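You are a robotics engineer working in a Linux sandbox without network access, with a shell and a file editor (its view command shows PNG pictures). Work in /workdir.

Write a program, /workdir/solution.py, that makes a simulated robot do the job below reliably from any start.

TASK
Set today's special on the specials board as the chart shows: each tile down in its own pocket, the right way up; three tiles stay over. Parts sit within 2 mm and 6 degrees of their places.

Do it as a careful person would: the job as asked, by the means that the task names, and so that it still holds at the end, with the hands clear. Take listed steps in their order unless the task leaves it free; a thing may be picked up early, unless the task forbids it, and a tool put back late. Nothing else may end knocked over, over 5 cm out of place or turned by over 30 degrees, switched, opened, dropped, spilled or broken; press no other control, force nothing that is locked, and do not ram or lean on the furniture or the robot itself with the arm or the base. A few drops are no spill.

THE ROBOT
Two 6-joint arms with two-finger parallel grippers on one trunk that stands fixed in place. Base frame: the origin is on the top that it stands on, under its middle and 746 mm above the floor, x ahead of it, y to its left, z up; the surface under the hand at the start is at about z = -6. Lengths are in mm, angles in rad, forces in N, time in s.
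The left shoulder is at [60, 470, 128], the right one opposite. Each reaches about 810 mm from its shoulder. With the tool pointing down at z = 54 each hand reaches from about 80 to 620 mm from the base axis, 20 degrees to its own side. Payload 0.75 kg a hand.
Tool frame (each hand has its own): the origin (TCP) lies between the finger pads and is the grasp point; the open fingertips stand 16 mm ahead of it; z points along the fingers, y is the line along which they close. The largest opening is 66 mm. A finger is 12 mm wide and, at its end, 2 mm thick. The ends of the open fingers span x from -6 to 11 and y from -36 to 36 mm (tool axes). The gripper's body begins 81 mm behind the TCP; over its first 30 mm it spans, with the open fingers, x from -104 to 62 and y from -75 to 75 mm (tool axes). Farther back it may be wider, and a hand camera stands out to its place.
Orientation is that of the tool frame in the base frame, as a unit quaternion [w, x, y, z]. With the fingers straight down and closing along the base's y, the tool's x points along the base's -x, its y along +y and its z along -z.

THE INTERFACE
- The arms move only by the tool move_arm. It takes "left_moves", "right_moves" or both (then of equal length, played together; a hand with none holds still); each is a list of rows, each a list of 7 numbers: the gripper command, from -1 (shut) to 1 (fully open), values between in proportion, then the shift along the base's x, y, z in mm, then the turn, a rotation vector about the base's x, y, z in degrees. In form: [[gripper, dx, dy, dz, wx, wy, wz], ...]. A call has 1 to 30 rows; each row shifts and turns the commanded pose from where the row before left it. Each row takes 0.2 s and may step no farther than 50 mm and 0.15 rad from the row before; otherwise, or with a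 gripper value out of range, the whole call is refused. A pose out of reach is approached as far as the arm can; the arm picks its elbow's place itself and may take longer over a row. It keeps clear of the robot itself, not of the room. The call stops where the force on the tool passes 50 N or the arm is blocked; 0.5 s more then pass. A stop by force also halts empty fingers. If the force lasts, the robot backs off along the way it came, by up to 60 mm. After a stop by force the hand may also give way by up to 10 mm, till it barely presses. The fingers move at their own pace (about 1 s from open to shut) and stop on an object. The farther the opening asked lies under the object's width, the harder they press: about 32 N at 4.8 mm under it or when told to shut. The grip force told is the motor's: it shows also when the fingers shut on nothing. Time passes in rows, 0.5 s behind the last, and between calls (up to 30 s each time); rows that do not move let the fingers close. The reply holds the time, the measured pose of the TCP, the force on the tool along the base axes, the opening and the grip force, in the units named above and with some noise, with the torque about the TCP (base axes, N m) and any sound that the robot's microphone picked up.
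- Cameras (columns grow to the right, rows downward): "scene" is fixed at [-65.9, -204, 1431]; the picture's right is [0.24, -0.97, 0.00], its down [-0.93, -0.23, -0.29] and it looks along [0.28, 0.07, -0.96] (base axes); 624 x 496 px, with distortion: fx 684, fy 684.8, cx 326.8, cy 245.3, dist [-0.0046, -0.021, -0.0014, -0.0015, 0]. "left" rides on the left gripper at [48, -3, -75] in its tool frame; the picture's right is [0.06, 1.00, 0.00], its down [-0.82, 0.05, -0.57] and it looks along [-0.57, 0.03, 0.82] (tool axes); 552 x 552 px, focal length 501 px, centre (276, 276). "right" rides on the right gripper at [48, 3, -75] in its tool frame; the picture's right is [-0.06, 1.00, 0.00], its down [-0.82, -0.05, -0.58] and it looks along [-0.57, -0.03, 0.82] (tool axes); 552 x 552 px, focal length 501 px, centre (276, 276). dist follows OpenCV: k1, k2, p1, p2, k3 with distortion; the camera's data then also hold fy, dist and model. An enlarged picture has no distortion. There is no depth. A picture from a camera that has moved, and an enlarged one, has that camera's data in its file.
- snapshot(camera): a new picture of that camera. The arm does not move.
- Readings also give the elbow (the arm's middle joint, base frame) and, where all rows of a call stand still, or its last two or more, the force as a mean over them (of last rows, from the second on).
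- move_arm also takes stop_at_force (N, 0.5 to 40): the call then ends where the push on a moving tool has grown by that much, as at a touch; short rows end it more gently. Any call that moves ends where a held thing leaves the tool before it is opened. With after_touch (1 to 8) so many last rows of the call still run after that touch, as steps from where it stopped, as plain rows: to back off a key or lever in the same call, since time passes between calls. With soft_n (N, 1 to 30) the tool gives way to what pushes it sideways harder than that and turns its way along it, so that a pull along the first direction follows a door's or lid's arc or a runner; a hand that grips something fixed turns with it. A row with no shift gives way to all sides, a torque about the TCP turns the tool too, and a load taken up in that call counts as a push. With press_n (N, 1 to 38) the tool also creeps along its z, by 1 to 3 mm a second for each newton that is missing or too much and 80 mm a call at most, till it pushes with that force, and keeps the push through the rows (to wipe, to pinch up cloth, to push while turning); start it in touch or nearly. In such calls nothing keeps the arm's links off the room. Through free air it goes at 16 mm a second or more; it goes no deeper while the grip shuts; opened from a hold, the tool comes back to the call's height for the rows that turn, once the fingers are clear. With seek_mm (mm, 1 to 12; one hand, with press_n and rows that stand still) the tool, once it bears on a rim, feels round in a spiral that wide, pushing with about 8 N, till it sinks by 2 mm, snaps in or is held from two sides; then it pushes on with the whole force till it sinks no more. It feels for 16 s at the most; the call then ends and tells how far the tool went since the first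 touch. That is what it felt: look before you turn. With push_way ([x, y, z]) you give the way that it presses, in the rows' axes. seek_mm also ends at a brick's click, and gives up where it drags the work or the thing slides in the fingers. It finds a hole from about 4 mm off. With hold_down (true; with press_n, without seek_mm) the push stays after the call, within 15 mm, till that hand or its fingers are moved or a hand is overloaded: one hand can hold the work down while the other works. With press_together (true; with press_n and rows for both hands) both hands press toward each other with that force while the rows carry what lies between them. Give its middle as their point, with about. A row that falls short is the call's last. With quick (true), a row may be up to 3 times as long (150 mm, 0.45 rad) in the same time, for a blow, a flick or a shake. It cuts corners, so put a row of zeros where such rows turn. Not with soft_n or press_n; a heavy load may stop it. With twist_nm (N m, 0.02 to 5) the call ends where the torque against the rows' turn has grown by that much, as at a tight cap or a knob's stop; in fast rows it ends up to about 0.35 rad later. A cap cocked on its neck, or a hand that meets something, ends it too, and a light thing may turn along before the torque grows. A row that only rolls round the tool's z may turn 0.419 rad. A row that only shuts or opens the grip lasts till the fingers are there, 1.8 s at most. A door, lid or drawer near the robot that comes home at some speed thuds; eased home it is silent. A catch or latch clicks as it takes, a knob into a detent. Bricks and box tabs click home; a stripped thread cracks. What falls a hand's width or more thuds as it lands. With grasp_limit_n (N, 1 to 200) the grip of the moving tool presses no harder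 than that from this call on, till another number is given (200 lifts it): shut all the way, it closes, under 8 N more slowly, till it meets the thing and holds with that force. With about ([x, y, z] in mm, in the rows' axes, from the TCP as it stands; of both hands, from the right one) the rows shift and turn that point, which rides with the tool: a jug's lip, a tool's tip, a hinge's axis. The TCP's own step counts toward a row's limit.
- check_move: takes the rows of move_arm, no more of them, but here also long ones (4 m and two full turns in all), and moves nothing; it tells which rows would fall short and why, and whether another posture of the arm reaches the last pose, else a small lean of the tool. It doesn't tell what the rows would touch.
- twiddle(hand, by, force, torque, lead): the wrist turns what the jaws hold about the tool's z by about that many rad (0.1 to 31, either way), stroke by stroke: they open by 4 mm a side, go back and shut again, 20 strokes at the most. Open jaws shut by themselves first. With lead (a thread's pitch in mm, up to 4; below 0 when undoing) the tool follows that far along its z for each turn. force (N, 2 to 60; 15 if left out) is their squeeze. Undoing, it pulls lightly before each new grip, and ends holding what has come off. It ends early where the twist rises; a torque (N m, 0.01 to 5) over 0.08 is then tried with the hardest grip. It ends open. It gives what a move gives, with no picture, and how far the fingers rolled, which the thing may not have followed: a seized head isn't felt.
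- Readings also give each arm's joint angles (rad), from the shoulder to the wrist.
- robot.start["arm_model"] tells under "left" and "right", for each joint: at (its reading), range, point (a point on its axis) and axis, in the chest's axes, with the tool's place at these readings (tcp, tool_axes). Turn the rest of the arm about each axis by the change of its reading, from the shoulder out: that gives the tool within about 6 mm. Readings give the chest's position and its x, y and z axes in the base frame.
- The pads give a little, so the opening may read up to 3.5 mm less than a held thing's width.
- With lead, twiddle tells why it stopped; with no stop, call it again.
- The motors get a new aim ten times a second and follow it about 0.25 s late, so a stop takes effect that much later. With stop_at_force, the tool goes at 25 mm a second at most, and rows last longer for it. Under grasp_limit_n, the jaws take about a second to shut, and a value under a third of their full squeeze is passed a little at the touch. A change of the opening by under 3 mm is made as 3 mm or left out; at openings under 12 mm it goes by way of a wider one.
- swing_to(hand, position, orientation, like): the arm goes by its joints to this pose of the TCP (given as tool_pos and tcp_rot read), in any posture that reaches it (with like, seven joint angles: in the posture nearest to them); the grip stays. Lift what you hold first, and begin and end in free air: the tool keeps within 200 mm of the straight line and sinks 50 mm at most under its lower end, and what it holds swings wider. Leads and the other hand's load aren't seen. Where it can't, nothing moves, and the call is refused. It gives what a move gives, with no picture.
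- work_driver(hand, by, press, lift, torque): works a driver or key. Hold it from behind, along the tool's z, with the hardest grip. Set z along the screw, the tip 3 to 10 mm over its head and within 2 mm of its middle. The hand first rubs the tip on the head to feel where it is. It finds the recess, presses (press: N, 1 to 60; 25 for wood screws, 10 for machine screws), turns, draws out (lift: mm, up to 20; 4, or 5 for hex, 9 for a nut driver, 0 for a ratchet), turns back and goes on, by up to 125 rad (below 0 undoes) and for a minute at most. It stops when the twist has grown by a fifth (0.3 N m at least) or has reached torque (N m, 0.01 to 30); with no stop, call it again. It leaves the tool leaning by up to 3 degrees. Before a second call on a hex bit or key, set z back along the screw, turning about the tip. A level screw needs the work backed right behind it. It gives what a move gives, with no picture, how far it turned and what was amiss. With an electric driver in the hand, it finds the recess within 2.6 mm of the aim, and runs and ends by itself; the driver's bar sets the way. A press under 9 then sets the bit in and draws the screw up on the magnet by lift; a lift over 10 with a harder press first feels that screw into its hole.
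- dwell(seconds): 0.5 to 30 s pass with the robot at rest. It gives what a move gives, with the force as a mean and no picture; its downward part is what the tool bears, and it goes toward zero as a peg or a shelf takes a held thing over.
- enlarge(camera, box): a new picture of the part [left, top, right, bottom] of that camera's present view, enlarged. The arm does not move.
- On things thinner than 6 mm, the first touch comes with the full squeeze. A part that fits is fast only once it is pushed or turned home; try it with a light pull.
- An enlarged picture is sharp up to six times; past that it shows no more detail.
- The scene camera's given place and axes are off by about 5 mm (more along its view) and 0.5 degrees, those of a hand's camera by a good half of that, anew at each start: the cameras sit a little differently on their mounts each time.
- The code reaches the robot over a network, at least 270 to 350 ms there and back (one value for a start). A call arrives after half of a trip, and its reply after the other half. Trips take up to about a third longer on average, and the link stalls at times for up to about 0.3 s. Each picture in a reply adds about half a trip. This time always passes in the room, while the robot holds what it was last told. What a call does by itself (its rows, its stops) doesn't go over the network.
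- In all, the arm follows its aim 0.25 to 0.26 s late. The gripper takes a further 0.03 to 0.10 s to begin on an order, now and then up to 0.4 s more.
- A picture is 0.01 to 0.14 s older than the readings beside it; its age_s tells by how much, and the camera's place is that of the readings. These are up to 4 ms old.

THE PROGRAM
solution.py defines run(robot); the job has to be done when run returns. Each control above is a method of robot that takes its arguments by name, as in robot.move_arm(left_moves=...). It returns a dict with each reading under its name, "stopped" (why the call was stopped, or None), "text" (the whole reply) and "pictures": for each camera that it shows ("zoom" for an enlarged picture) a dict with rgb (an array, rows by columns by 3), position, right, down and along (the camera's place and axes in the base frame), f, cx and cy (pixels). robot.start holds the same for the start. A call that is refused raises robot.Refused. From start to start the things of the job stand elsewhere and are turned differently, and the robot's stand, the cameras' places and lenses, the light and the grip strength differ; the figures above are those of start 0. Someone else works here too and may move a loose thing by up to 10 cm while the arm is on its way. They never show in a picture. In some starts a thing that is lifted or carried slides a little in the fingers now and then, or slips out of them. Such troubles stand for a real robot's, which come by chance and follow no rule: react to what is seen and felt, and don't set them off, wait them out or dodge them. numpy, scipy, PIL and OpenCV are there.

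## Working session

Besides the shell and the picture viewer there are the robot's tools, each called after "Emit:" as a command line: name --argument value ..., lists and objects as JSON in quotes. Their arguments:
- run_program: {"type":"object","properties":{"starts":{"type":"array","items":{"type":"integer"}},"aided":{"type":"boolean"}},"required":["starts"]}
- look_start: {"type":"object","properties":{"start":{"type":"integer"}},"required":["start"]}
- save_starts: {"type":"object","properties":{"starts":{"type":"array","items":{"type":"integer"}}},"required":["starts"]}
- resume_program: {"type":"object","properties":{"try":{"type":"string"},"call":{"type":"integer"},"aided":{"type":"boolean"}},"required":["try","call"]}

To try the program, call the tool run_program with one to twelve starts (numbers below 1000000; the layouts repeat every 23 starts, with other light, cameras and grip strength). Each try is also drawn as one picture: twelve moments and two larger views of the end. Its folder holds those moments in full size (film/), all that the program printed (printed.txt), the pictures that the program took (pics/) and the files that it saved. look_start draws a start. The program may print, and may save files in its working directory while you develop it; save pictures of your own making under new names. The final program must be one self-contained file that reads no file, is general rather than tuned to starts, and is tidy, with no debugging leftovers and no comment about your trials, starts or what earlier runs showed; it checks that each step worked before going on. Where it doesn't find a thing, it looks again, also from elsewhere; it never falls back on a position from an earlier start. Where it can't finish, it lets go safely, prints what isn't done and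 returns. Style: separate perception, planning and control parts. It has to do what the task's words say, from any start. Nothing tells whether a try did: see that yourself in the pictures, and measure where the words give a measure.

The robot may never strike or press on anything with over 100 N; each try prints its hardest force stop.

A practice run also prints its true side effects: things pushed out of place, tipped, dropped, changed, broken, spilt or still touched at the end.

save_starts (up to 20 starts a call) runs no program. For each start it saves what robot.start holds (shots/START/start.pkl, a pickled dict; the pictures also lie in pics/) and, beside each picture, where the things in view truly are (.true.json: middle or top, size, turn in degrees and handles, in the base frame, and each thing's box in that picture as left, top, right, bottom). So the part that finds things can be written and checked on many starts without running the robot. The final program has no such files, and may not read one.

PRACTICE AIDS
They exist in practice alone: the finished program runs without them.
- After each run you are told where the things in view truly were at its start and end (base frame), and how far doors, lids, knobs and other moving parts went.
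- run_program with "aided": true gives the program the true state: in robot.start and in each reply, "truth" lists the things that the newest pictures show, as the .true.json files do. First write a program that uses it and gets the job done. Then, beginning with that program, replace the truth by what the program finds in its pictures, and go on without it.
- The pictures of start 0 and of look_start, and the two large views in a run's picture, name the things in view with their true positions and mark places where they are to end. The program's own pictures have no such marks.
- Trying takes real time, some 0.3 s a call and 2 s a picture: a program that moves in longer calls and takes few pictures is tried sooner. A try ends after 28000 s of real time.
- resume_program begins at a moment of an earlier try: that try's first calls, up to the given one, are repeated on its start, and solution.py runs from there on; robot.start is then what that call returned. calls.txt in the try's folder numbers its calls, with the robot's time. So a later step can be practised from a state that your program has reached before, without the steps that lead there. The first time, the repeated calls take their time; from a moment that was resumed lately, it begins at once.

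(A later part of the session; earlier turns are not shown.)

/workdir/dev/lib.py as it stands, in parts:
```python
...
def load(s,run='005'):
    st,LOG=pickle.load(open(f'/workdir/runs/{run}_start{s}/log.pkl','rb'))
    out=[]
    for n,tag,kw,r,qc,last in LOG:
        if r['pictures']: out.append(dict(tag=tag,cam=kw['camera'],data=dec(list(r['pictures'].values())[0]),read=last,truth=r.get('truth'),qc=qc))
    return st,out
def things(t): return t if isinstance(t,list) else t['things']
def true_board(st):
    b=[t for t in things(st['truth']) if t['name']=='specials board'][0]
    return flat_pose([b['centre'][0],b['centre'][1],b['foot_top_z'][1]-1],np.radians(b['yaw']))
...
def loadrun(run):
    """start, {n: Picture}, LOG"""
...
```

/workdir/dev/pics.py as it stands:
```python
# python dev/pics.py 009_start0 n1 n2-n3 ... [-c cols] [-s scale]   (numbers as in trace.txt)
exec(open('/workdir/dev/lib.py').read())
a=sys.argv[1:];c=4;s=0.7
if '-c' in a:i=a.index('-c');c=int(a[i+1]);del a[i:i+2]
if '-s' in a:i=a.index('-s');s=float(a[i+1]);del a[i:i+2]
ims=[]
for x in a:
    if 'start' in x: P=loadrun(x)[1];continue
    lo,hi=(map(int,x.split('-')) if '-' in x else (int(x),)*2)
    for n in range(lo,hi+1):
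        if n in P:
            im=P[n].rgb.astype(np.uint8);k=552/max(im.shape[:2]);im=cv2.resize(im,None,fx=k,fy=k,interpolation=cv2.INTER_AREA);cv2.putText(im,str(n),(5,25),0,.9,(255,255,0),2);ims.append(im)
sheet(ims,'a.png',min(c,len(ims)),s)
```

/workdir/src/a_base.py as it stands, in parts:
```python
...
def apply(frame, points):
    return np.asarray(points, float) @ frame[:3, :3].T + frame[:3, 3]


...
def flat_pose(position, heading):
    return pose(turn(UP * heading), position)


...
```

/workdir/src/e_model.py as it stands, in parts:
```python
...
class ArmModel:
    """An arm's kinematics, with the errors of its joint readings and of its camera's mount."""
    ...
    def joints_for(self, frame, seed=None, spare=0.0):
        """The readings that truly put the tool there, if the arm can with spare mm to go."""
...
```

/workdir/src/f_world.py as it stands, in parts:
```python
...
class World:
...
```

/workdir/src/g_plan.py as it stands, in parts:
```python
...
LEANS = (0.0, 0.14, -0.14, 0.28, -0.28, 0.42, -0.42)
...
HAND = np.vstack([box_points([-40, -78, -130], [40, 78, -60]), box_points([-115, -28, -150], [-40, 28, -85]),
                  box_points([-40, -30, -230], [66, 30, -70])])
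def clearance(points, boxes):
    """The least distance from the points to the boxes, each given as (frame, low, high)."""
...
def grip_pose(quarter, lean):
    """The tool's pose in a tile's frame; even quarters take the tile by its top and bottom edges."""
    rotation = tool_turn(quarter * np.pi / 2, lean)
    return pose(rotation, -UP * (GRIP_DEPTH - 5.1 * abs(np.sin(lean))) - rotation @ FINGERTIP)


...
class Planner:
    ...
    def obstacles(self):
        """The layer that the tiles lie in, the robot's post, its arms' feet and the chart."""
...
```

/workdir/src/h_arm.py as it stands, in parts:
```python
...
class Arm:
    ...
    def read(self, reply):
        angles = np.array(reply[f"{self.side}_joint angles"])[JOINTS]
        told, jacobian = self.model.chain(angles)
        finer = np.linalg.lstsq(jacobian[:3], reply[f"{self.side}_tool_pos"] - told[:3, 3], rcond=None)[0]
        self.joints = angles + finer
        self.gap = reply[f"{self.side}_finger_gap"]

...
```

Emit:
run_program --starts '[1,2,3,4,5,6,7,9]' --aided true

```text
start 1: the program ran to its end; ended at 774 s after 575 calls; force stops 0; side effects: none; picture: runs/012_start1/film.png
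truly, at the start (base frame, mm): specials board middle [372.0, 24.0, 1.0], turned -102.0 degrees; letter tile middle [509.0, 377.0, 9.0], turned 79.0 degrees; letter tile middle [253.0, -203.0, 9.0], turned -15.0 degrees; letter tile middle [439.0, -325.0, 9.0], turned 155.0 degrees; letter tile middle [391.0, 274.0, 9.0], turned 6.0 degrees; letter tile middle [559.0, 269.0, 9.0], turned 173.0 degrees; letter tile middle [282.0, 357.0, 9.0], turned -101.0 degrees; letter tile middle [217.0, -284.0, 9.0], turned -93.0 degrees; letter tile middle [421.0, -393.0, 9.0], turned 85.0 degrees; letter tile middle [330.0, 287.0, 9.0], turned 128.0 degrees; letter tile middle [337.0, -295.0, 9.0], turned -98.0 degrees; price tile middle [147.0, -298.0, -1.0], turned -96.0 degrees; price tile middle [445.0, -182.0, 9.0], turned -98.0 degrees; price tile middle [575.0, 491.0, -1.0], turned 150.0 degrees; price tile middle [411.0, 343.0, 9.0], turned -178.0 degrees; spare letter tile middle [348.0, -207.0, 9.0], turned -96.0 degrees
truly, at the end (base frame, mm): specials board middle [373.0, 24.0, 1.0], turned -102.0 degrees; letter tile middle [435.0, 114.0, 14.0], turned -102.0 degrees; letter tile middle [427.0, 74.0, 14.0], turned -102.0 degrees; letter tile middle [417.0, 35.0, 14.0], turned -102.0 degrees; letter tile middle [409.0, -4.0, 14.0], turned -102.0 degrees; letter tile middle [402.0, -43.0, 14.0], turned -102.0 degrees; letter tile middle [366.0, 86.0, 14.0], turned -102.0 degrees; letter tile middle [374.0, 126.0, 14.0], turned -102.0 degrees; letter tile middle [393.0, -83.0, 14.0], turned -102.0 degrees; letter tile middle [349.0, 9.0, 14.0], turned -102.0 degrees; letter tile middle [341.0, -31.0, 14.0], turned -102.0 degrees; letter tile middle [333.0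, -70.0, 14.0], turned -102.0 degrees; price tile middle [305.0, 100.0, 14.0], turned -102.0 degrees; price tile middle [297.0, 61.0, 14.0], turned -101.0 degrees; price tile middle [289.0, 22.0, 14.0], turned -101.0 degrees; price tile middle [280.0, -17.0, 14.0], turned -102.0 degrees
The board is set as the chart shows.

start 2: the program ran to its end; ended at 221 s after 101 calls; force stops 0; side effects: none; picture: runs/012_start2/film.png
truly, at the start (base frame, mm): specials board middle [380.0, -33.0, 7.0], turned -86.0 degrees; letter tile middle [230.0, 360.0, 15.0], turned 111.0 degrees; letter tile middle [424.0, 337.0, 15.0], turned -100.0 degrees; letter tile middle [321.0, -282.0, 15.0], turned 1.0 degrees; letter tile middle [491.0, -342.0, 15.0], turned -27.0 degrees; letter tile middle [341.0, 204.0, 15.0], turned -83.0 degrees; letter tile middle [468.0, 249.0, 15.0], turned 158.0 degrees; letter tile middle [170.0, 303.0, 15.0], turned -53.0 degrees; letter tile middle [333.0, -360.0, 15.0], turned 99.0 degrees; letter tile middle [599.0, -350.0, 13.0], turned -53.0 degrees; letter tile middle [279.0, 193.0, 15.0], turned 88.0 degrees; letter tile middle [427.0, -348.0, 15.0], turned -82.0 degrees; price tile middle [363.0, -536.0, 5.0], turned 90.0 degrees; price tile middle [520.0, -229.0, 15.0], turned 146.0 degrees; price tile middle [462.0, 415.0, 11.0], turned -162.0 degrees; price tile middle [316.0, 292.0, 15.0], turned -155.0 degrees
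truly, at the end (base frame, mm): specials board middle [380.0, -33.0, 7.0], turned -86.0 degrees; letter tile middle [230.0, 360.0, 15.0], turned 111.0 degrees; letter tile middle [424.0, 337.0, 15.0], turned -100.0 degrees; letter tile middle [321.0, -282.0, 15.0], turned 1.0 degrees; letter tile middle [491.0, -342.0, 15.0], turned -27.0 degrees; letter tile middle [341.0, 204.0, 15.0], turned -83.0 degrees; letter tile middle [468.0, 249.0, 15.0], turned 158.0 degrees; letter tile middle [170.0, 303.0, 15.0], turned -53.0 degrees; letter tile middle [333.0, -360.0, 15.0], turned 99.0 degrees; letter tile middle [599.0, -350.0, 13.0], turned -53.0 degrees; letter tile middle [279.0, 193.0, 15.0], turned 88.0 degrees; letter tile middle [427.0, -348.0, 15.0], turned -82.0 degrees; price tile middle [363.0, -536.0, 5.0], turned 90.0 degrees; price tile middle [520.0, -229.0, 15.0], turned 146.0 degrees; price tile middle [462.0, 415.0, 11.0], turned -162.0 degrees; price tile middle [316.0, 292.0, 15.0], turned -155.0 degrees
Stopped: the board wasn't found.
Not done: no tile is set.

start 3: the program ran to its end; ended at 803 s after 544 calls; force stops 0; side effects: none; picture: runs/012_start3/film.png
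truly, at the start (base frame, mm): specials board middle [351.0, -23.0, 2.0], turned -100.0 degrees; letter tile middle [320.0, 475.0, 5.0], turned -8.0 degrees; letter tile middle [439.0, 330.0, 10.0], turned 124.0 degrees; letter tile middle [265.0, -251.0, 10.0], turned -10.0 degrees; letter tile middle [470.0, -364.0, 10.0], turned -176.0 degrees; letter tile middle [401.0, 214.0, 10.0], turned -129.0 degrees; letter tile middle [559.0, 299.0, 5.0], turned -154.0 degrees; letter tile middle [282.0, 315.0, 10.0], turned -93.0 degrees; letter tile middle [203.0, -318.0, 10.0], turned 84.0 degrees; letter tile middle [434.0, -511.0, 0.0], turned 18.0 degrees; letter tile middle [318.0, 227.0, 10.0], turned -55.0 degrees; letter tile middle [357.0, -336.0, 10.0], turned -93.0 degrees; price tile middle [262.0, -495.0, 0.0], turned 90.0 degrees; price tile middle [420.0, -243.0, 10.0], turned -121.0 degrees; price tile middle [516.0, 369.0, 10.0], turned -76.0 degrees; price tile middle [377.0, 319.0, 10.0], turned -170.0 degrees
truly, at the end (base frame, mm): specials board middle [351.0, -23.0, 2.0], turned -100.0 degrees; letter tile middle [409.0, 68.0, 15.0], turned -100.0 degrees; letter tile middle [402.0, 29.0, 15.0], turned -99.0 degrees; letter tile middle [395.0, -11.0, 15.0], turned -100.0 degrees; letter tile middle [389.0, -51.0, 15.0], turned -100.0 degrees; letter tile middle [382.0, -90.0, 15.0], turned -100.0 degrees; letter tile middle [341.0, 39.0, 15.0], turned -100.0 degrees; letter tile middle [348.0, 79.0, 15.0], turned -100.0 degrees; letter tile middle [375.0, -129.0, 15.0], turned -100.0 degrees; letter tile middle [327.0, -39.0, 15.0], turned -100.0 degrees; letter tile middle [321.0, -79.0, 15.0], turned -99.0 degrees; letter tile middle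 [314.0, -118.0, 15.0], turned -100.0 degrees; price tile middle [281.0, 49.0, 15.0], turned -100.0 degrees; price tile middle [273.0, 10.0, 15.0], turned -100.0 degrees; price tile middle [267.0, -29.0, 15.0], turned -100.0 degrees; price tile middle [260.0, -69.0, 15.0], turned -100.0 degrees
The board is set as the chart shows.

start 4: the program ran to its end; ended at 1138 s after 835 calls; force stops 0; side effects: none; picture: runs/012_start4/film.png
truly, at the start (base frame, mm): specials board middle [401.0, 31.0, 6.0], turned -102.0 degrees; letter tile middle [351.0, 483.0, 14.0], turned -122.0 degrees; letter tile middle [596.0, 330.0, 10.0], turned -73.0 degrees; letter tile middle [233.0, -178.0, 14.0], turned -14.0 degrees; letter tile middle [432.0, 284.0, 14.0], turned 20.0 degrees; letter tile middle [515.0, 237.0, 14.0], turned -103.0 degrees; letter tile middle [328.0, 376.0, 14.0], turned -97.0 degrees; letter tile middle [223.0, -256.0, 14.0], turned 84.0 degrees; letter tile middle [436.0, -440.0, 9.0], turned -90.0 degrees; letter tile middle [357.0, 266.0, 14.0], turned -138.0 degrees; letter tile middle [317.0, -269.0, 14.0], turned -97.0 degrees; price tile middle [181.0, -327.0, 14.0], turned -39.0 degrees; price tile middle [454.0, -174.0, 14.0], turned 15.0 degrees; price tile middle [513.0, 511.0, 13.0], turned 124.0 degrees; price tile middle [423.0, 373.0, 14.0], turned -174.0 degrees; spare letter tile middle [328.0, -181.0, 14.0], turned -96.0 degrees
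truly, at the end (base frame, mm): specials board middle [401.0, 31.0, 6.0], turned -102.0 degrees; letter tile middle [463.0, 121.0, 19.0], turned -102.0 degrees; letter tile middle [430.0, -36.0, 19.0], turned -102.0 degrees; letter tile middle [446.0, 43.0, 19.0], turned -102.0 degrees; letter tile middle [438.0, 3.0, 19.0], turned -102.0 degrees; letter tile middle [454.0, 81.0, 19.0], turned -102.0 degrees; letter tile middle [394.0, 94.0, 19.0], turned -102.0 degrees; letter tile middle [402.0, 133.0, 19.0], turned -102.0 degrees; letter tile middle [421.0, -76.0, 19.0], turned -102.0 degrees; letter tile middle [377.0, 15.0, 19.0], turned -102.0 degrees; letter tile middle [370.0, -24.0, 19.0], turned -102.0 degrees; letter tile middle [360.0, -63.0, 19.0], turned -102.0 degrees; price tile middle [333.0, 106.0, 19.0], turned -102.0 degrees; price tile middle [324.0, 68.0, 19.0], turned -102.0 degrees; price tile middle [316.0, 28.0, 19.0], turned -101.0 degrees; price tile middle [309.0, -10.0, 19.0], turned -102.0 degrees
The board is set as the chart shows.

start 5: the program ran to its end; ended at 967 s after 703 calls; force stops 0; side effects: none; picture: runs/012_start5/film.png
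truly, at the start (base frame, mm): specials board middle [403.0, 0.0, 5.0], turned -87.0 degrees; letter tile middle [504.0, 365.0, 13.0], turned 38.0 degrees; letter tile middle [289.0, -238.0, 13.0], turned -7.0 degrees; letter tile middle [455.0, -292.0, 13.0], turned 1.0 degrees; letter tile middle [342.0, 210.0, 13.0], turned -95.0 degrees; letter tile middle [502.0, 226.0, 13.0], turned -161.0 degrees; letter tile middle [265.0, 347.0, 13.0], turned -96.0 degrees; letter tile middle [311.0, -391.0, 13.0], turned -115.0 degrees; letter tile middle [478.0, -444.0, 13.0], turned -76.0 degrees; letter tile middle [253.0, 249.0, 13.0], turned 118.0 degrees; letter tile middle [386.0, -317.0, 13.0], turned -89.0 degrees; price tile middle [201.0, -422.0, 3.0], turned 88.0 degrees; price tile middle [464.0, -179.0, 13.0], turned -103.0 degrees; price tile middle [509.0, 442.0, 13.0], turned 176.0 degrees; price tile middle [360.0, 346.0, 13.0], turned -173.0 degrees; spare price tile middle [388.0, -405.0, 13.0], turned 86.0 degrees
truly, at the end (base frame, mm): specials board middle [403.0, 0.0, 5.0], turned -87.0 degrees; letter tile middle [441.0, 103.0, 18.0], turned -87.0 degrees; letter tile middle [442.0, 63.0, 18.0], turned -87.0 degrees; letter tile middle [445.0, 22.0, 18.0], turned -87.0 degrees; letter tile middle [446.0, -17.0, 18.0], turned -87.0 degrees; letter tile middle [449.0, -58.0, 18.0], turned -87.0 degrees; letter tile middle [380.0, 60.0, 18.0], turned -87.0 degrees; letter tile middle [378.0, 99.0, 18.0], turned -87.0 degrees; letter tile middle [451.0, -97.0, 18.0], turned -87.0 degrees; letter tile middle [384.0, -21.0, 18.0], turned -87.0 degrees; letter tile middle [387.0, -60.0, 18.0], turned -87.0 degrees; letter tile middle [389.0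, -100.0, 18.0], turned -87.0 degrees; price tile middle [318.0, 56.0, 18.0], turned -87.0 degrees; price tile middle [321.0, 16.0, 18.0], turned -87.0 degrees; price tile middle [323.0, -25.0, 18.0], turned -87.0 degrees; price tile middle [324.0, -64.0, 18.0], turned -87.0 degrees
The board is set as the chart shows.

start 6: the program ran to its end; ended at 824 s after 588 calls; force stops 0; side effects: none; picture: runs/012_start6/film.png
truly, at the start (base frame, mm): specials board middle [360.0, 49.0, 7.0], turned -92.0 degrees; letter tile middle [355.0, 547.0, 11.0], turned -119.0 degrees; letter tile middle [567.0, 383.0, 12.0], turned 30.0 degrees; letter tile middle [275.0, -162.0, 15.0], turned -12.0 degrees; letter tile middle [417.0, -327.0, 15.0], turned 74.0 degrees; letter tile middle [390.0, 268.0, 15.0], turned 96.0 degrees; letter tile middle [483.0, 267.0, 15.0], turned 162.0 degrees; letter tile middle [297.0, 432.0, 15.0], turned 96.0 degrees; letter tile middle [267.0, -287.0, 15.0], turned 84.0 degrees; letter tile middle [406.0, -420.0, 5.0], turned -14.0 degrees; letter tile middle [293.0, 337.0, 15.0], turned -125.0 degrees; letter tile middle [363.0, -251.0, 15.0], turned -95.0 degrees; price tile middle [269.0, -425.0, 5.0], turned 11.0 degrees; price tile middle [506.0, -155.0, 15.0], turned 18.0 degrees; price tile middle [486.0, 488.0, 15.0], turned 66.0 degrees; price tile middle [398.0, 389.0, 15.0], turned 180.0 degrees
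truly, at the end (base frame, mm): specials board middle [360.0, 49.0, 7.0], turned -92.0 degrees; letter tile middle [406.0, 147.0, 20.0], turned -92.0 degrees; letter tile middle [405.0, 108.0, 20.0], turned -92.0 degrees; letter tile middle [403.0, 68.0, 20.0], turned -92.0 degrees; letter tile middle [402.0, 28.0, 20.0], turned -92.0 degrees; letter tile middle [401.0, -12.0, 20.0], turned -92.0 degrees; letter tile middle [343.0, 110.0, 20.0], turned -92.0 degrees; letter tile middle [344.0, 149.0, 20.0], turned -92.0 degrees; letter tile middle [400.0, -52.0, 20.0], turned -92.0 degrees; letter tile middle [339.0, 29.0, 20.0], turned -92.0 degrees; letter tile middle [339.0, -11.0, 20.0], turned -92.0 degrees; letter tile middle [337.0, -51.0, 20.0], turned -92.0 degrees; price tile middle [280.0, 112.0, 20.0], turned -92.0 degrees; price tile middle [279.0, 71.0, 20.0], turned -92.0 degrees; price tile middle [277.0, 31.0, 20.0], turned -92.0 degrees; price tile middle [277.0, -8.0, 20.0], turned -92.0 degrees
The board is set as the chart shows.

start 7: the program ran to its end; ended at 804 s after 547 calls; force stops 0; side effects: none; picture: runs/012_start7/film.png
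truly, at the start (base frame, mm): specials board middle [382.0, 18.0, 9.0], turned -95.0 degrees; letter tile middle [348.0, 525.0, 17.0], turned -83.0 degrees; letter tile middle [533.0, 298.0, 13.0], turned -14.0 degrees; letter tile middle [225.0, -179.0, 17.0], turned -17.0 degrees; letter tile middle [314.0, 273.0, 17.0], turned -80.0 degrees; letter tile middle [436.0, 267.0, 17.0], turned -146.0 degrees; letter tile middle [224.0, -281.0, 17.0], turned -72.0 degrees; letter tile middle [421.0, -430.0, 17.0], turned -29.0 degrees; letter tile middle [231.0, 340.0, 17.0], turned -109.0 degrees; letter tile middle [306.0, -274.0, 17.0], turned -100.0 degrees; price tile middle [236.0, -431.0, 7.0], turned -8.0 degrees; price tile middle [380.0, -254.0, 17.0], turned 68.0 degrees; price tile middle [569.0, 446.0, 13.0], turned 165.0 degrees; price tile middle [377.0, 391.0, 17.0], turned 175.0 degrees; spare letter tile middle [320.0, -186.0, 17.0], turned -98.0 degrees; tile board middle [306.0, -274.0, 4.0], turned -99.0 degrees
truly, at the end (base frame, mm): specials board middle [382.0, 18.0, 9.0], turned -95.0 degrees; letter tile middle [433.0, 114.0, 22.0], turned -95.0 degrees; letter tile middle [420.0, -45.0, 22.0], turned -95.0 degrees; letter tile middle [427.0, 35.0, 22.0], turned -95.0 degrees; letter tile middle [422.0, -6.0, 22.0], turned -95.0 degrees; letter tile middle [429.0, 74.0, 22.0], turned -95.0 degrees; letter tile middle [368.0, 79.0, 22.0], turned -95.0 degrees; letter tile middle [372.0, 120.0, 22.0], turned -95.0 degrees; letter tile middle [416.0, -86.0, 22.0], turned -95.0 degrees; letter tile middle [361.0, 0.0, 22.0], turned -95.0 degrees; letter tile middle [357.0, -40.0, 22.0], turned -95.0 degrees; letter tile middle [354.0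, -80.0, 22.0], turned -95.0 degrees; price tile middle [306.0, 84.0, 22.0], turned -95.0 degrees; price tile middle [302.0, 45.0, 22.0], turned -95.0 degrees; price tile middle [298.0, 6.0, 22.0], turned -95.0 degrees; price tile middle [295.0, -34.0, 22.0], turned -95.0 degrees
The board is set as the chart shows.

start 9: the program ran to its end; ended at 1007 s after 707 calls; force stops 0; side effects: none; picture: runs/012_start9/film.png
truly, at the start (base frame, mm): specials board middle [395.0, -17.0, 9.0], turned -88.0 degrees; letter tile middle [257.0, 464.0, 17.0], turned -134.0 degrees; letter tile middle [521.0, 380.0, 7.0], turned 146.0 degrees; letter tile middle [240.0, -291.0, 17.0], turned -1.0 degrees; letter tile middle [422.0, -369.0, 17.0], turned -131.0 degrees; letter tile middle [380.0, 230.0, 17.0], turned 101.0 degrees; letter tile middle [403.0, 297.0, 17.0], turned -110.0 degrees; letter tile middle [253.0, 320.0, 17.0], turned -27.0 degrees; letter tile middle [172.0, -384.0, 13.0], turned 73.0 degrees; letter tile middle [484.0, -457.0, 17.0], turned -85.0 degrees; letter tile middle [264.0, 236.0, 17.0], turned 2.0 degrees; letter tile middle [344.0, -360.0, 17.0], turned -84.0 degrees; price tile middle [211.0, -511.0, 17.0], turned -155.0 degrees; price tile middle [408.0, -290.0, 17.0], turned -108.0 degrees; price tile middle [515.0, 448.0, 12.0], turned -35.0 degrees; price tile middle [332.0, 332.0, 17.0], turned -173.0 degrees
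truly, at the end (base frame, mm): specials board middle [395.0, -17.0, 9.0], turned -88.0 degrees; letter tile middle [433.0, 85.0, 22.0], turned -88.0 degrees; letter tile middle [435.0, 45.0, 22.0], turned -88.0 degrees; letter tile middle [437.0, 4.0, 22.0], turned -88.0 degrees; letter tile middle [438.0, -36.0, 22.0], turned -88.0 degrees; letter tile middle [439.0, -76.0, 22.0], turned -88.0 degrees; letter tile middle [373.0, 43.0, 22.0], turned -88.0 degrees; letter tile middle [372.0, 82.0, 22.0], turned -87.0 degrees; letter tile middle [376.0, -38.0, 22.0], turned -88.0 degrees; letter tile middle [378.0, -77.0, 22.0], turned -88.0 degrees; letter tile middle [379.0, -118.0, 22.0], turned -88.0 degrees; price tile middle [311.0, 39.0, 22.0], turned -88.0 degrees; price tile middle [312.0, 0.0, 22.0], turned -88.0 degrees; price tile middle [314.0, -40.0, 22.0], turned -88.0 degrees; price tile middle [315.0, -80.0, 22.0], turned -88.0 degrees; spare letter tile middle [334.0, -272.0, 17.0], turned -83.0 degrees
Stopped: a tile is out of reach.
Not done: row 1 pocket 6
```

```bash
cd /workdir; for s in 1 2 3 4 5 6 7 9; do echo "== $s"; grep -E "MISHAP|STOPPED|TEXT|END|calibrate|find_board_again|search_every" runs/012_start$s/trace.txt | cut -c1-250 | head -24; done
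```

```text
== 1
  36   80.2   calibrate [0] [371.3  25.7  10.7] h-101.5 t0.0 10/10 [ 30.2   8.8 -17.5 -76.3  24.9  42.5   0.6   0.7  -3.8  -1.7  -7.9  -0.5] [ 23.2   3.2  -3.5 -46.  -10.   54.9  -3.1   0.2  -0.3   2.7  -3.5   0.4]
  39   88.2  search_everywhere <function Job.work.<locals>.<lambda> at 0x7f30d6577420>
 575  773.9  END real 851 cpu 38
== 2
  36   76.8   calibrate [0] [380.2 -34.4  16.9] h-86.3 t0.0 8/8 [-19.8 -13.9  11.6  67.9 -14.  -16.7  -1.7   2.1   1.8  -3.4   3.   -0.2] [-39.8 -13.6  13.8  81.3  13.2 -43.4   0.3  -1.1   1.6  -4.9   3.3  -0.2]
  36   76.8   calibrate [0] [380.   0.  12.] h-90.0 t0.0 0/0 [0. 0. 0. 0. 0. 0. 0. 0. 0. 0. 0. 0.] [0. 0. 0. 0. 0. 0. 0. 0. 0. 0. 0. 0.]
  70  149.3   calibrate [0] [381.  -34.5  16.5] h-86.3 t0.0 8/8 [-21.  -13.1  10.7  68.6 -13.5 -18.2  -1.8   2.1   2.5  -4.1   2.5  -0.2] [-41.1 -10.2  11.1  81.8  12.9 -44.8   0.6  -1.3   1.2  -4.4   3.2  -0.2]
  70  149.3   calibrate [0] [380.   0.  12.] h-90.0 t0.0 0/0 [0. 0. 0. 0. 0. 0. 0. 0. 0. 0. 0. 0.] [0. 0. 0. 0. 0. 0. 0. 0. 0. 0. 0. 0.]
 100  212.8   calibrate [0] [380.7 -35.3  17.3] h-86.0 t0.0 7/8 [-19.1 -10.2   6.7  68.1 -14.5 -11.4  -1.4   2.    1.4  -2.9   4.1  -0.2] [-43.1 -15.5  15.8  85.3  13.5 -52.3   0.5  -1.5   1.4  -2.    2.5  -0.2]
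 100  212.8   calibrate [0] [380.   0.  12.] h-90.0 t0.0 0/0 [0. 0. 0. 0. 0. 0. 0. 0. 0. 0. 0. 0.] [0. 0. 0. 0. 0. 0. 0. 0. 0. 0. 0. 0.]
 100  212.8   MISHAP the board wasn't found
 101  221.0  END real 201 cpu 9
== 3
  38   80.1   calibrate [0] [345.  -21.8  11.7] h-99.7 t0.0 17/17 [-7.9 -3.9  4.5  8.  40.   1.7  2.8 -0.7 -4.3 -0.7  0.5  0.1] [  0.9  -3.6  -0.7  13.1  19.4 -11.4  -2.1  -2.9  -1.4   6.6  -1.    0.4]
  42   91.4  search_everywhere <function Job.work.<locals>.<lambda> at 0x7f580dfe3b00>
 544  802.0  END real 856 cpu 39
== 4
  36   79.0   calibrate [0] [405.2  28.9  17.5] h-102.3 t0.0 13/13 [ -1.5  -3.2  -2.2  25.6 -30.3   9.5  -3.    1.6   5.1   2.1  -2.2  -0.4] [-13.7 -10.   -3.3  32.2   1.8 -73.1   0.6  -0.1  -3.2   0.9  -2.8  -0.6]
  39   86.9  search_everywhere <function Job.work.<locals>.<lambda> at 0x7f23578bfc40>
 835 1137.1  END real 1196 cpu 47
== 5
  35   76.5   calibrate [0] [404.4   3.8  13.2] h-86.4 t0.0 15/15 [  1.2   6.5  -2.7 -28.9  14.7  -1.    1.5  -3.4   1.3  -2.4  -5.4   0.6] [ 13.8   7.2  -6.8 -20.  -16.8  22.1  -2.4   1.3   5.8  -0.6   1.7  -0.1]
  38   85.1  search_everywhere <function Job.work.<locals>.<lambda> at 0x7f201ce93c40>
 703  965.9  END real 1033 cpu 43
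== 6
  37   82.3   calibrate [0] [364.8  52.7  17.5] h-90.9 t0.0 13/13 [-34.8  -9.6   5.5  54.1  11.7  18.5  -2.    1.9  -4.4   0.4   2.9  -0.5] [ -7.   -5.4  -1.8  51.2 -42.  -19.4  -1.3  -0.6  -0.7  -0.8  -1.8  -0.1]
  40   90.7  search_everywhere <function Job.work.<locals>.<lambda> at 0x7f6172abf100>
 132  198.4    find_board_again
 588  824.0  END real 914 cpu 40
== 7
  36   79.6   calibrate [0] [386.9  15.6  19.3] h-94.9 t0.0 15/15 [  0.4  -2.7  -4.3  14.3 -25.7 -20.4  -1.   -1.8  -2.4   0.9  -0.5   0.5] [ -1.1  -1.4   2.7 -10.4 -17.1  -2.2  -4.2   2.5  -0.1   3.8   1.9  -0.5]
  39   88.1  search_everywhere <function Job.work.<locals>.<lambda> at 0x7f600c07b9c0>
 547  803.0  END real 863 cpu 37
== 9
  34   74.3   calibrate [0] [395.6 -16.8  20.1] h-88.5 t0.0 14/14 [ 12.   -1.   -4.1 -25.5  -9.6  20.7   0.1  -0.4  -0.2  -2.2  -0.5  -0.1] [-5.3 -5.3 -8.1 20.8 11.3 61.   3.2  2.6 -3.2 -1.6 -0.5  0.1]
  38   86.4  search_everywhere <function Job.work.<locals>.<lambda> at 0x7fdc3329bc40>
 531  753.1  search_everywhere <function Job.work.<locals>.<lambda> at 0x7fdc1d76dbc0>
 560  799.0     MISHAP a pose is out of reach
 611  869.5     MISHAP a tile is out of reach
 616  876.4     MISHAP a tile is out of reach
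 621  883.5     MISHAP a tile is out of reach
 626  890.6     MISHAP a tile is out of reach
 631  897.5     MISHAP a tile is out of reach
 636  904.6     MISHAP a tile is out of reach
 641  911.5     MISHAP a tile is out of reach
 646  918.4     MISHAP a tile is out of reach
 651  925.5     MISHAP a tile is out of reach
 656  932.3     MISHAP a tile is out of reach
 661  939.2     MISHAP a tile is out of reach
 666  946.1     MISHAP a tile is out of reach
 671  953.0     MISHAP a tile is out of reach
 676  960.0     MISHAP a tile is out of reach
 681  966.9     MISHAP a tile is out of reach
 686  973.8     MISHAP a tile is out of reach
 691  980.9     MISHAP a tile is out of reach
 696  987.9     MISHAP a tile is out of reach
 701  994.7     MISHAP a tile is out of reach
 706 1001.5     MISHAP a tile is out of reach
```

```bash
cd /workdir && head -22 runs/012_start2/trace.txt | cut -c1-150; grep -E "move_tile" runs/012_start4/trace.txt | cut -c1-100; sed -n '/^ 531/,/^ 621/p' runs/012_start9/trace.txt | grep -v "look" | cut -c1-200 | head -50
```

```text
   2    8.3  find_board
   7   21.2   fit_board -> Fit([387.5 -31.3  23. ] h-86.7 t3.6 s1.00 n319)
   9   24.6   fit_board -> Fit([375.7  18.1  13. ] h-85.1 t4.0 s0.32 n104)
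  11   27.8   fit_board -> Fit([385.9 -26.8  13.1] h-87.2 t3.7 s0.99 n479)
  13   31.1   fit_board -> Fit([324.7 -41.2  22.6] h-87.3 t4.0 s0.68 n170)
  15   34.5   fit_board -> Fit([381.7 -25.7   6.7] h-87.4 t4.2 s1.00 n340)
  17   37.8   fit_board -> Fit([444.9 -23.2  21.5] h-80.2 t3.3 s0.25 n92)
  20   48.6   fit_board -> Fit([387.2 -22.7  25.9] h-85.5 t4.6 s1.00 n249)
  22   52.0   fit_board -> Fit([388.4 -79.5   8.5] h-92.9 t2.5 s0.22 n70)
  24   55.9   fit_board -> Fit([386.  -18.8  27.8] h-84.6 t4.6 s1.00 n322)
  26   59.2   fit_board -> Fit([383.3 -69.1  -3.9] h-83.6 t5.8 s0.34 n110)
  28   62.6   fit_board -> Fit([393.7 -33.7  21.7] h-85.8 t4.4 s1.00 n463)
  30   66.1   fit_board -> Fit([324.3 -22.5  27.7] h-84.5 t4.7 s0.67 n164)
  32   69.5   fit_board -> Fit([383.1 -40.2   3.9] h-85.4 t5.1 s1.00 n349)
  34   73.3   fit_board -> Fit([490.4 -63.5 -11.7] h-89.2 t5.0 s0.22 n91)
  36   76.8   fit_board -> Fit([382.5 -39.8   3.1] h-86.1 t4.8 s1.00 n321)
  36   76.8   calibrate [0] [380.2 -34.4  16.9] h-86.3 t0.0 8/8 [-19.8 -13.9  11.6  67.9 -14.  -16.7  -1.7   2.1   1.8  -3.4   3.   -0.2] [-39.8 -13.6
  36   76.8   calibrate [0] [380.   0.  12.] h-90.0 t0.0 0/0 [0. 0. 0. 0. 0. 0. 0. 0. 0. 0. 0. 0.] [0. 0. 0. 0. 0. 0. 0. 0. 0. 0. 0. 0.]
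  36   76.8   look [380.   0.  12.] 420 (left) R
  39   89.0   look -> P
  41   94.2   fit_board -> Fit([387.6 -30.6  22.1] h-86.5 t3.7 s0.99 n332)
  43   97.5   fit_board -> Fit([382.1   9.4  -0.5] h-93.6 t6.9 s0.20 n65)
  47   86.9  move_tile <U [ 235.6 -181.    21.3] h-15.0 t0.0> (0,2)
  67  122.1  move_tile <$ [ 182.1 -329.9   21.3] h-40.1 t0.0> (2,1)
  89  152.7  move_tile <$ [203.6 -34.6  14.1] h-102.2 t0.5> (2,1)
 116  192.0  move_tile <E [604.3 326.5  21.3] h-75.7 t0.0> (0,4)
 136  220.6  move_tile <E [240.9 136.   14.2] h-102.7 t0.4> (0,4)
 159  249.9  move_tile <E [240.6 136.4  14.4] h-102.3 t0.1> (0,4)
 181  274.8  move_tile <E [241.9 136.   15.3] h-102.2 t0.3> (0,4)
 203  299.8  move_tile <E [240.6 135.8  14.6] h-102.3 t0.4> (0,4)
 228  337.9  move_tile <E [241.1 135.6  15.2] h-102.2 t0.2> (0,4)
 251  364.7  move_tile <E [240.9 135.6  15. ] h-102.4 t0.3> (0,4)
 274  391.3  move_tile <E [241.  135.8  14.8] h-102.3 t0.4> (0,4)
 300  430.9  move_tile <E [241.  135.2  14.7] h-102.3 t0.1> (0,4)
 323  457.6  move_tile <E [240.9 134.5  14.9] h-102.6 t0.2> (0,4)
 359  503.2  move_tile <B [ 453.1 -289.7   21.3] h29.4 t0.0> (0,3)
 418  571.9  move_tile <8 [ 457.8 -178.9   21.3] h14.6 t0.0> (2,2)
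 450  621.0  move_tile <R [ 435.3 -446.2   21.3] h-99.9 t0.0> (1,3)
 483  663.6  move_tile <N [ 208.2 -260.1   21.3] h83.1 t0.0> (0,5)
 515  711.4  move_tile <E [ 309.8 -272.1   21.3] h-97.6 t0.0> (1,5)
 539  740.8  move_tile <Y [364.4 278.1  21.3] h-137.9 t0.0> (1,4)
 581  792.5  move_tile <U [232.   78.5  21.3] h-102.1 t0.0> (0,2)
 617  836.2  move_tile <E [440.2 280.4  21.3] h19.5 t0.0> (0,1)
 645  873.8  move_tile <0 [431.5 371.8  21.3] h-174.7 t0.0> (2,4)
 677  917.7  move_tile <R [361.7 486.9  21.3] h-122.1 t0.0> (0,0)
 699  949.4  move_tile <R [226.3  66.2  14.8] h-102.6 t0.4> (0,0)
 726  982.3  move_tile <5 [523.1 511.8  21.3] h130.6 t0.0> (2,3)
 757 1035.2  move_tile <N [528.1 247.2  21.3] h-103.6 t0.0> (1,1)
 778 1065.8  move_tile <N [226.8  67.4  16.3] h-102.1 t0.5> (1,1)
 809 1103.2  move_tile <O [338.8 382.8  21.3] h-95.4 t0.0> (1,0)
 531  753.1    note -> (<E! [435.3  44.9  32.9] h-89.0 t0.9>)
 531  753.1    fit_board -> Fit([395.7 -16.7  20.2] h-88.6 t0.0 s1.00 n42)
 531  753.1    is_seated [0] True E [-1.   0.6 -0.3 -0.3 -0.9 -0.4]
 531  753.1   check_seat -> True
 531  753.1  search_everywhere <function Job.work.<locals>.<lambda> at 0x7fdc1d76dbc0>
 534  762.5   note -> (<? [341.5 418.1  23.9] h92.9 t0.0>)
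 535  762.5   note -> ()
 536  762.5   note -> (<? [ 332.9 -272.5   23.9] h-82.9 t0.0>)
 537  762.5   note -> (<? [ 351.8 -448.5   23.9] h90.4 t0.0>,<? [ 332.9 -272.5   23.9] h-83.1 t0.0>)
 538  762.5   note -> ()
 539  762.5   note -> ()
 540  762.5   note -> ()
 541  762.5   note -> ()
 544  777.0   note -> (<$ [ 211.9 -509.7   23.9] h-155.9 t0.0>,<N [ 172.1 -382.    23.9] h71.7 t0.0>,<? [ 358.5 -446.7   23.9] h90.5 t0.0>)
 544  777.0  move_tile <$ [ 211.9 -509.7   23.9] h-155.9 t0.0> (2,1)
 544  777.0   take <$ [ 211.9 -509.7   23.9] h-155.9 t0.0> (2,1)
 544  777.0    plan_grasp -> G(right [ 215.3 -508.2   30.1] h24.1 t0.0 w42.0)
 546  779.7     note -> (<$! [ 211.4 -509.1   26.7] h-155.5 t1.8>)
 546  779.7    sight_tile -> <$! [ 211.4 -509.1   26.7] h-155.5 t1.8>
 546  779.7    plan_grasp -> G(right [ 214.5 -507.7   33.1] h24.5 t1.8 w42.0)
 548  783.0    settle [1] [-0.7  0.4 -0.2  0.2  0.7  0. ]
 549  783.0     note -> (<$! [ 212.2 -509.    27.1] h-155.8 t2.0>)
 549  783.0    sight_tile -> <$! [ 212.2 -509.    27.1] h-155.8 t2.0>
 551  785.9    settle [2] [-0.2  0.2 -0.   0.3  0.3  0.1]
 556  791.3    lower [5] [ 2.  -0.1  3.   0.2 -0.5 -0. ]
 557  793.0    set_opening [1] 30.0 gap 40.8
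 558  794.3   insert (2,1)
 560  799.0     sight_held [1] [5.9 0.5 9. ] [ 1.  -2.8  0.3] gap 40.8
 560  799.0     fit_board -> Fit([394.2 -17.5  20.1] h-88.5 t0.0 s0.86 n12)
 560  799.0    sight_both [1] tile-seat [ 0.8 -1.3 45.9  3.1 -0.7 -0.1] seat-known [-1.6 -1.   0.  -0.   0.   0.1]
 560  799.0     MISHAP a pose is out of reach
 560  799.0  recover (2,1) 1
 560  799.0   set_aside (2,1)
 560  799.0    free_place -> [212.7 -21.3  17.1] h-88.6 t0.0
 562  803.4    settle [1] [ 1.   0.8  1.7  0.  -0.1 -0. ]
 568  810.0    lower [6] [ 1.  -0.1  1.  -0.5  0.1 -0.2]
 568  810.0    let_go
 569  811.8     set_opening [1] 54.0 gap 53.7
 569  811.8  move_tile <$ [213.7 -21.4  17.1] h-88.8 t0.5> (2,1)
 569  811.8   take <$ [213.7 -21.4  17.1] h-88.8 t0.5> (2,1)
 569  811.8    plan_grasp -> G(right [213.7 -25.   23.3] h-88.8 t0.5 w42.0)
 572  819.9     note -> (<$! [213.6 -21.7  14.7] h-88.5 t1.7>)
 572  819.9    sight_tile -> <$! [213.6 -21.7  14.7] h-88.5 t1.7>
 572  819.9    plan_grasp -> G(right [213.6 -25.4  20.8] h-88.5 t1.7 w42.0)
 574  823.2    settle [1] [-0.6  1.3  1.4  0.3 -0.3  0.3]
 575  823.2     note -> (<$! [214.  -21.3  14.7] h-88.7 t1.3>)
 575  823.2    sight_tile -> <$! [214.  -21.3  14.7] h-88.7 t1.3>
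 577  826.1    settle [2] [-0.5 -0.2 -0.3 -0.1 -0.1  0.4]
 580  829.3    lower [3] [-0.1  0.1 -0.5 -0.2  0.   0.3]
 581  831.0    set_opening [1] 30.0 gap 40.8
```

```bash
cd /workdir && python dev/pics.py 012_start2 3-36 -c 6 -s 0.5
```

```text
(no output)
```

View /workdir/view/a.png

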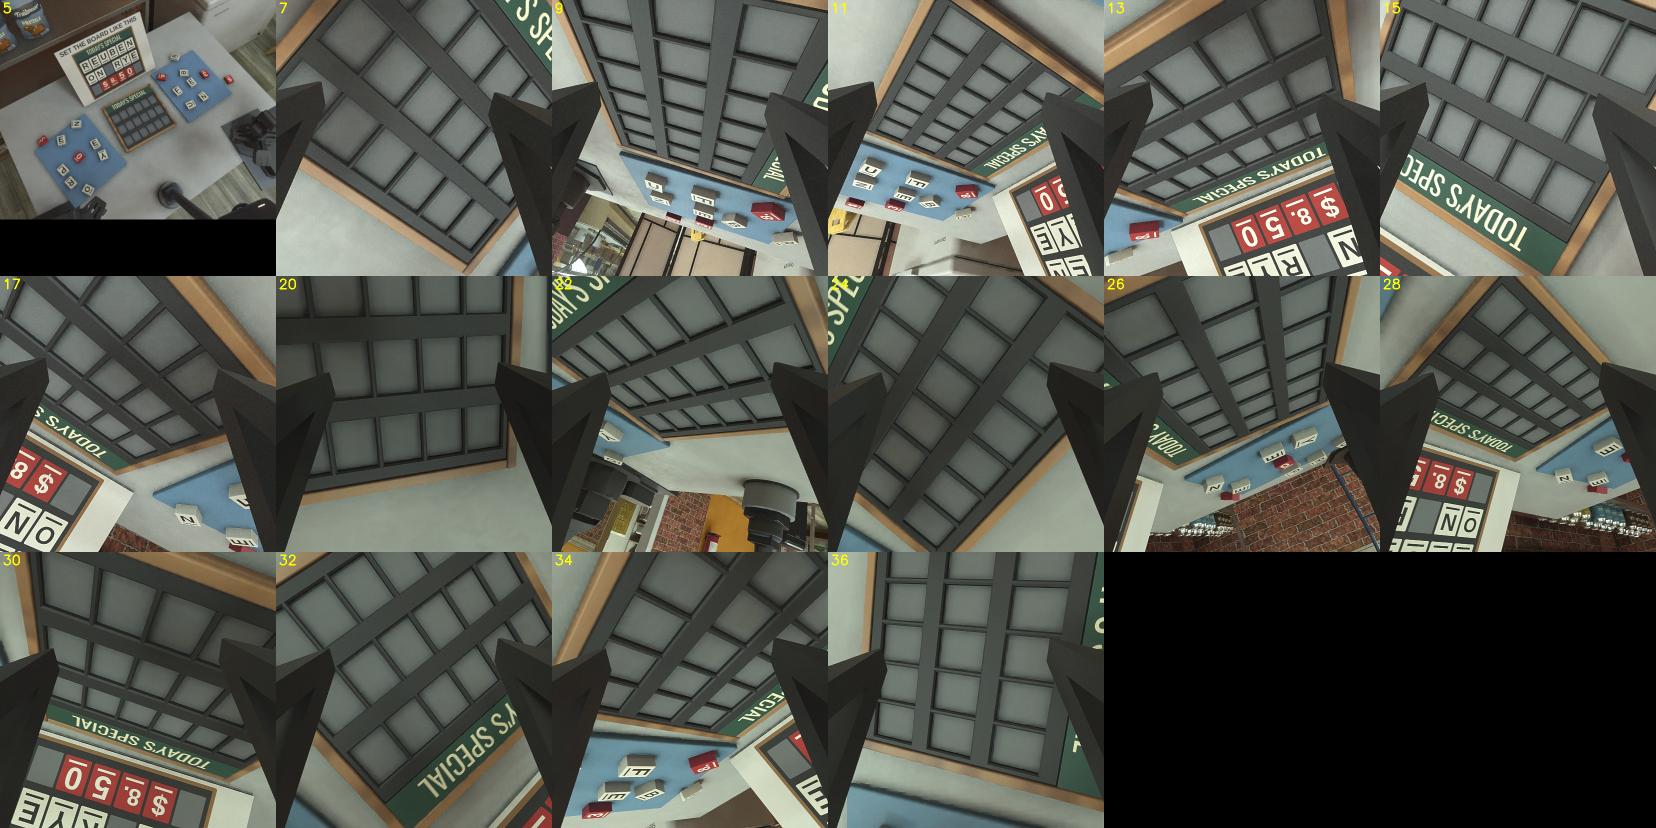

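```bash
cd /workdir && sed -n '/^ 611/,/^ 616/p' runs/012_start9/trace.txt | cut -c1-200 | head -12; cat > /tmp/t.py <<'E'
exec(open('/workdir/dev/lib.py').read())
import json
st,P,LOG=loadrun('012_start9')
print([t for t in things(st['truth']) if t['centre'][0]<220])
M=[ArmModel(st,s) for s in('left','right')];m=M[1]
print(m.limits.T);print(m.points,m.at)
w=World(true_board(st));pl=Planner(M,w)
# level tile near shoulder
for r in (110,125,140,160,180):
  for hd in (0,30,60):
    f=flat_pose([60+r*np.cos(.66),-470+r*np.sin(.66),w.table+22],.66+np.radians(hd))
    out=[]
    for q in range(4):
      s=''
      for lean in sorted(LEANS):
        tool=f@grip_pose(q,lean);c=clearance(apply(tool,HAND),pl.obstacles());j=m.joints_for(tool,None,18);j0=m.joints_for(tool,None,0)
        s+='c' if c<21 and j0 is not None else ('O' if j is not None else 'o' if j0 is not None else '.')
      out.append(s)
    print(r,hd,out)
# all layouts: distance of tiles to shoulders
D=[]
for s in range(23):
    T=json.load(open(glob.glob(f'/workdir/shots/{s}/pics/*scene.true.json')[0]))
    for t in things(T):
        if t['name'] in('letter tile','price tile'): D.append((round(min(np.hypot(t['centre'][0]-60,t['centre'][1]-y) for y in(470,-470))),s,t['centre'],t['yaw'],t['tilt']))
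print(sorted(D)[:12]);print(sorted(D)[-6:])
E
python /tmp/t.py
```

```text
 611  869.5    look -> P
 611  869.5     note -> (<N! [ 169.3 -382.8   22.7] h71.3 t16.5>)
 611  869.5    sight_tile -> <N! [ 169.3 -382.8   22.7] h71.3 t16.5>
 611  869.5     MISHAP a tile is out of reach
 611  869.5  recover (0,5) 2
 611  869.5   let_go
 612  871.9    set_opening [1] 65.7 gap 65.9
 612  871.9   look [ 176.9  -373.82   17.1 ] 320.0
 614  873.8   look -> P
 614  873.8   note -> (<N [ 169.5 -382.7   23.9] h71.3 t0.0>,<? [ 336.3 -271.    23.9] h-83.4 t0.0>)
 614  873.8  move_tile <N [ 169.5 -382.7   23.9] h71.3 t0.0> (0,5)
 614  873.8   take <N [ 169.5 -382.7   23.9] h71.3 t0.0> (0,5)
[{'name': 'letter tile', 'centre': [172.0, -384.0, 13.0], 'size': [34.0, 42.0, 17.0], 'yaw': 73.0, 'tilt': 16, 'foot_top_z': [-2.0, 29.0]}, {'name': 'price tile', 'centre': [211.0, -511.0, 17.0], 'size': [34.0, 42.0, 17.0], 'yaw': -155.0, 'tilt': 0, 'foot_top_z': [8.0, 25.0]}]
[[-3.05 -1.82  0.03 -3.05 -1.83 -3.05]
 [ 3.05  1.22  3.11  3.05  2.2   3.05]]
[[  60.  -470.    79.9]
 [  60.  -470.   127.9]
 [ 100.  -438.2  429.5]
 [ 256.3 -314.   418. ]
 [ 334.5 -251.9  412.3]
 [ 332.6 -253.5  307.6]] [ 0.67 -0.03  1.66  0.    1.54  0.67]
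110 0 ['ccccccc', 'ccccccc', '.......', 'ccccccc']
110 30 ['ccccccc', 'ccccccc', 'ccccccc', 'ccccccc']
110 60 ['ccccccc', 'ccccccc', 'ccccccc', 'ccccccc']
125 0 ['Occcccc', 'ccccccc', '.......', 'ccccccc']
125 30 ['ccccccc', 'ccccccc', 'ccccccc', 'ccccccc']
125 60 ['ccccccc', 'ccccccc', 'ccccccc', 'Occcccc']
140 0 ['OOccccc', 'ccccccc', '.......', 'ccccccc']
140 30 ['Occcccc', 'ccccccc', 'ccccccc', 'Occcccc']
140 60 ['ccccccc', 'ccccccc', 'ccccccc', 'OOccccc']
160 0 ['OOOOccc', 'ccccccc', '.......', 'ccccccc']
160 30 ['OOOcccc', 'cccccOO', 'ccccccc', 'OOccccc']
160 60 ['Occcccc', 'ccccccc', 'ccccccO', 'OOOcccc']
180 0 ['OOOOccc', 'OOOOOOO', '.......', 'OOOOOOO']
180 30 ['OOOOOcc', 'ccccOOO', 'ccccOOO', 'OOOOccc']
180 60 ['OOOcccc', 'ccccccO', 'cccccOO', 'OOOOccc']
[(136, 10, [156.0, 374.0, 7.0], 165.0, 0), (137, 8, [159.0, -375.0, 7.0], 26.0, 0), (141, 9, [172.0, -384.0, 13.0], 73.0, 16), (149, 5, [201.0, -422.0, 3.0], 88.0, 0), (150, 15, [189.0, 394.0, 11.0], -165.0, 0), (150, 18, [209.0, -452.0, 11.0], -88.0, 23), (156, 9, [211.0, -511.0, 17.0], -155.0, 0), (163, 16, [179.0, -358.0, -1.0], 9.0, 0), (169, 19, [188.0, -360.0, 9.0], 139.0, 0), (175, 16, [235.0, 472.0, 5.0], 3.0, 16), (177, 16, [200.0, 361.0, 9.0], -69.0, 0), (180, 7, [236.0, -431.0, 7.0], -8.0, 0)]
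[(554, 4, [596.0, 330.0, 10.0], -73.0, 16), (554, 11, [562.0, -235.0, 7.0], -86.0, 0), (556, 12, [557.0, 221.0, -1.0], -125.0, 0), (557, 18, [591.0, 301.0, 16.0], -142.0, 0), (566, 15, [574.0, -233.0, 11.0], -157.0, 0), (578, 18, [633.0, 392.0, 6.0], -75.0, 0)]
```

```bash
cd /workdir && python dev/pics.py 012_start9 537 544 611 614 012_start2 22 9 -c 3 -s 0.9
```

```text
(no output)
```

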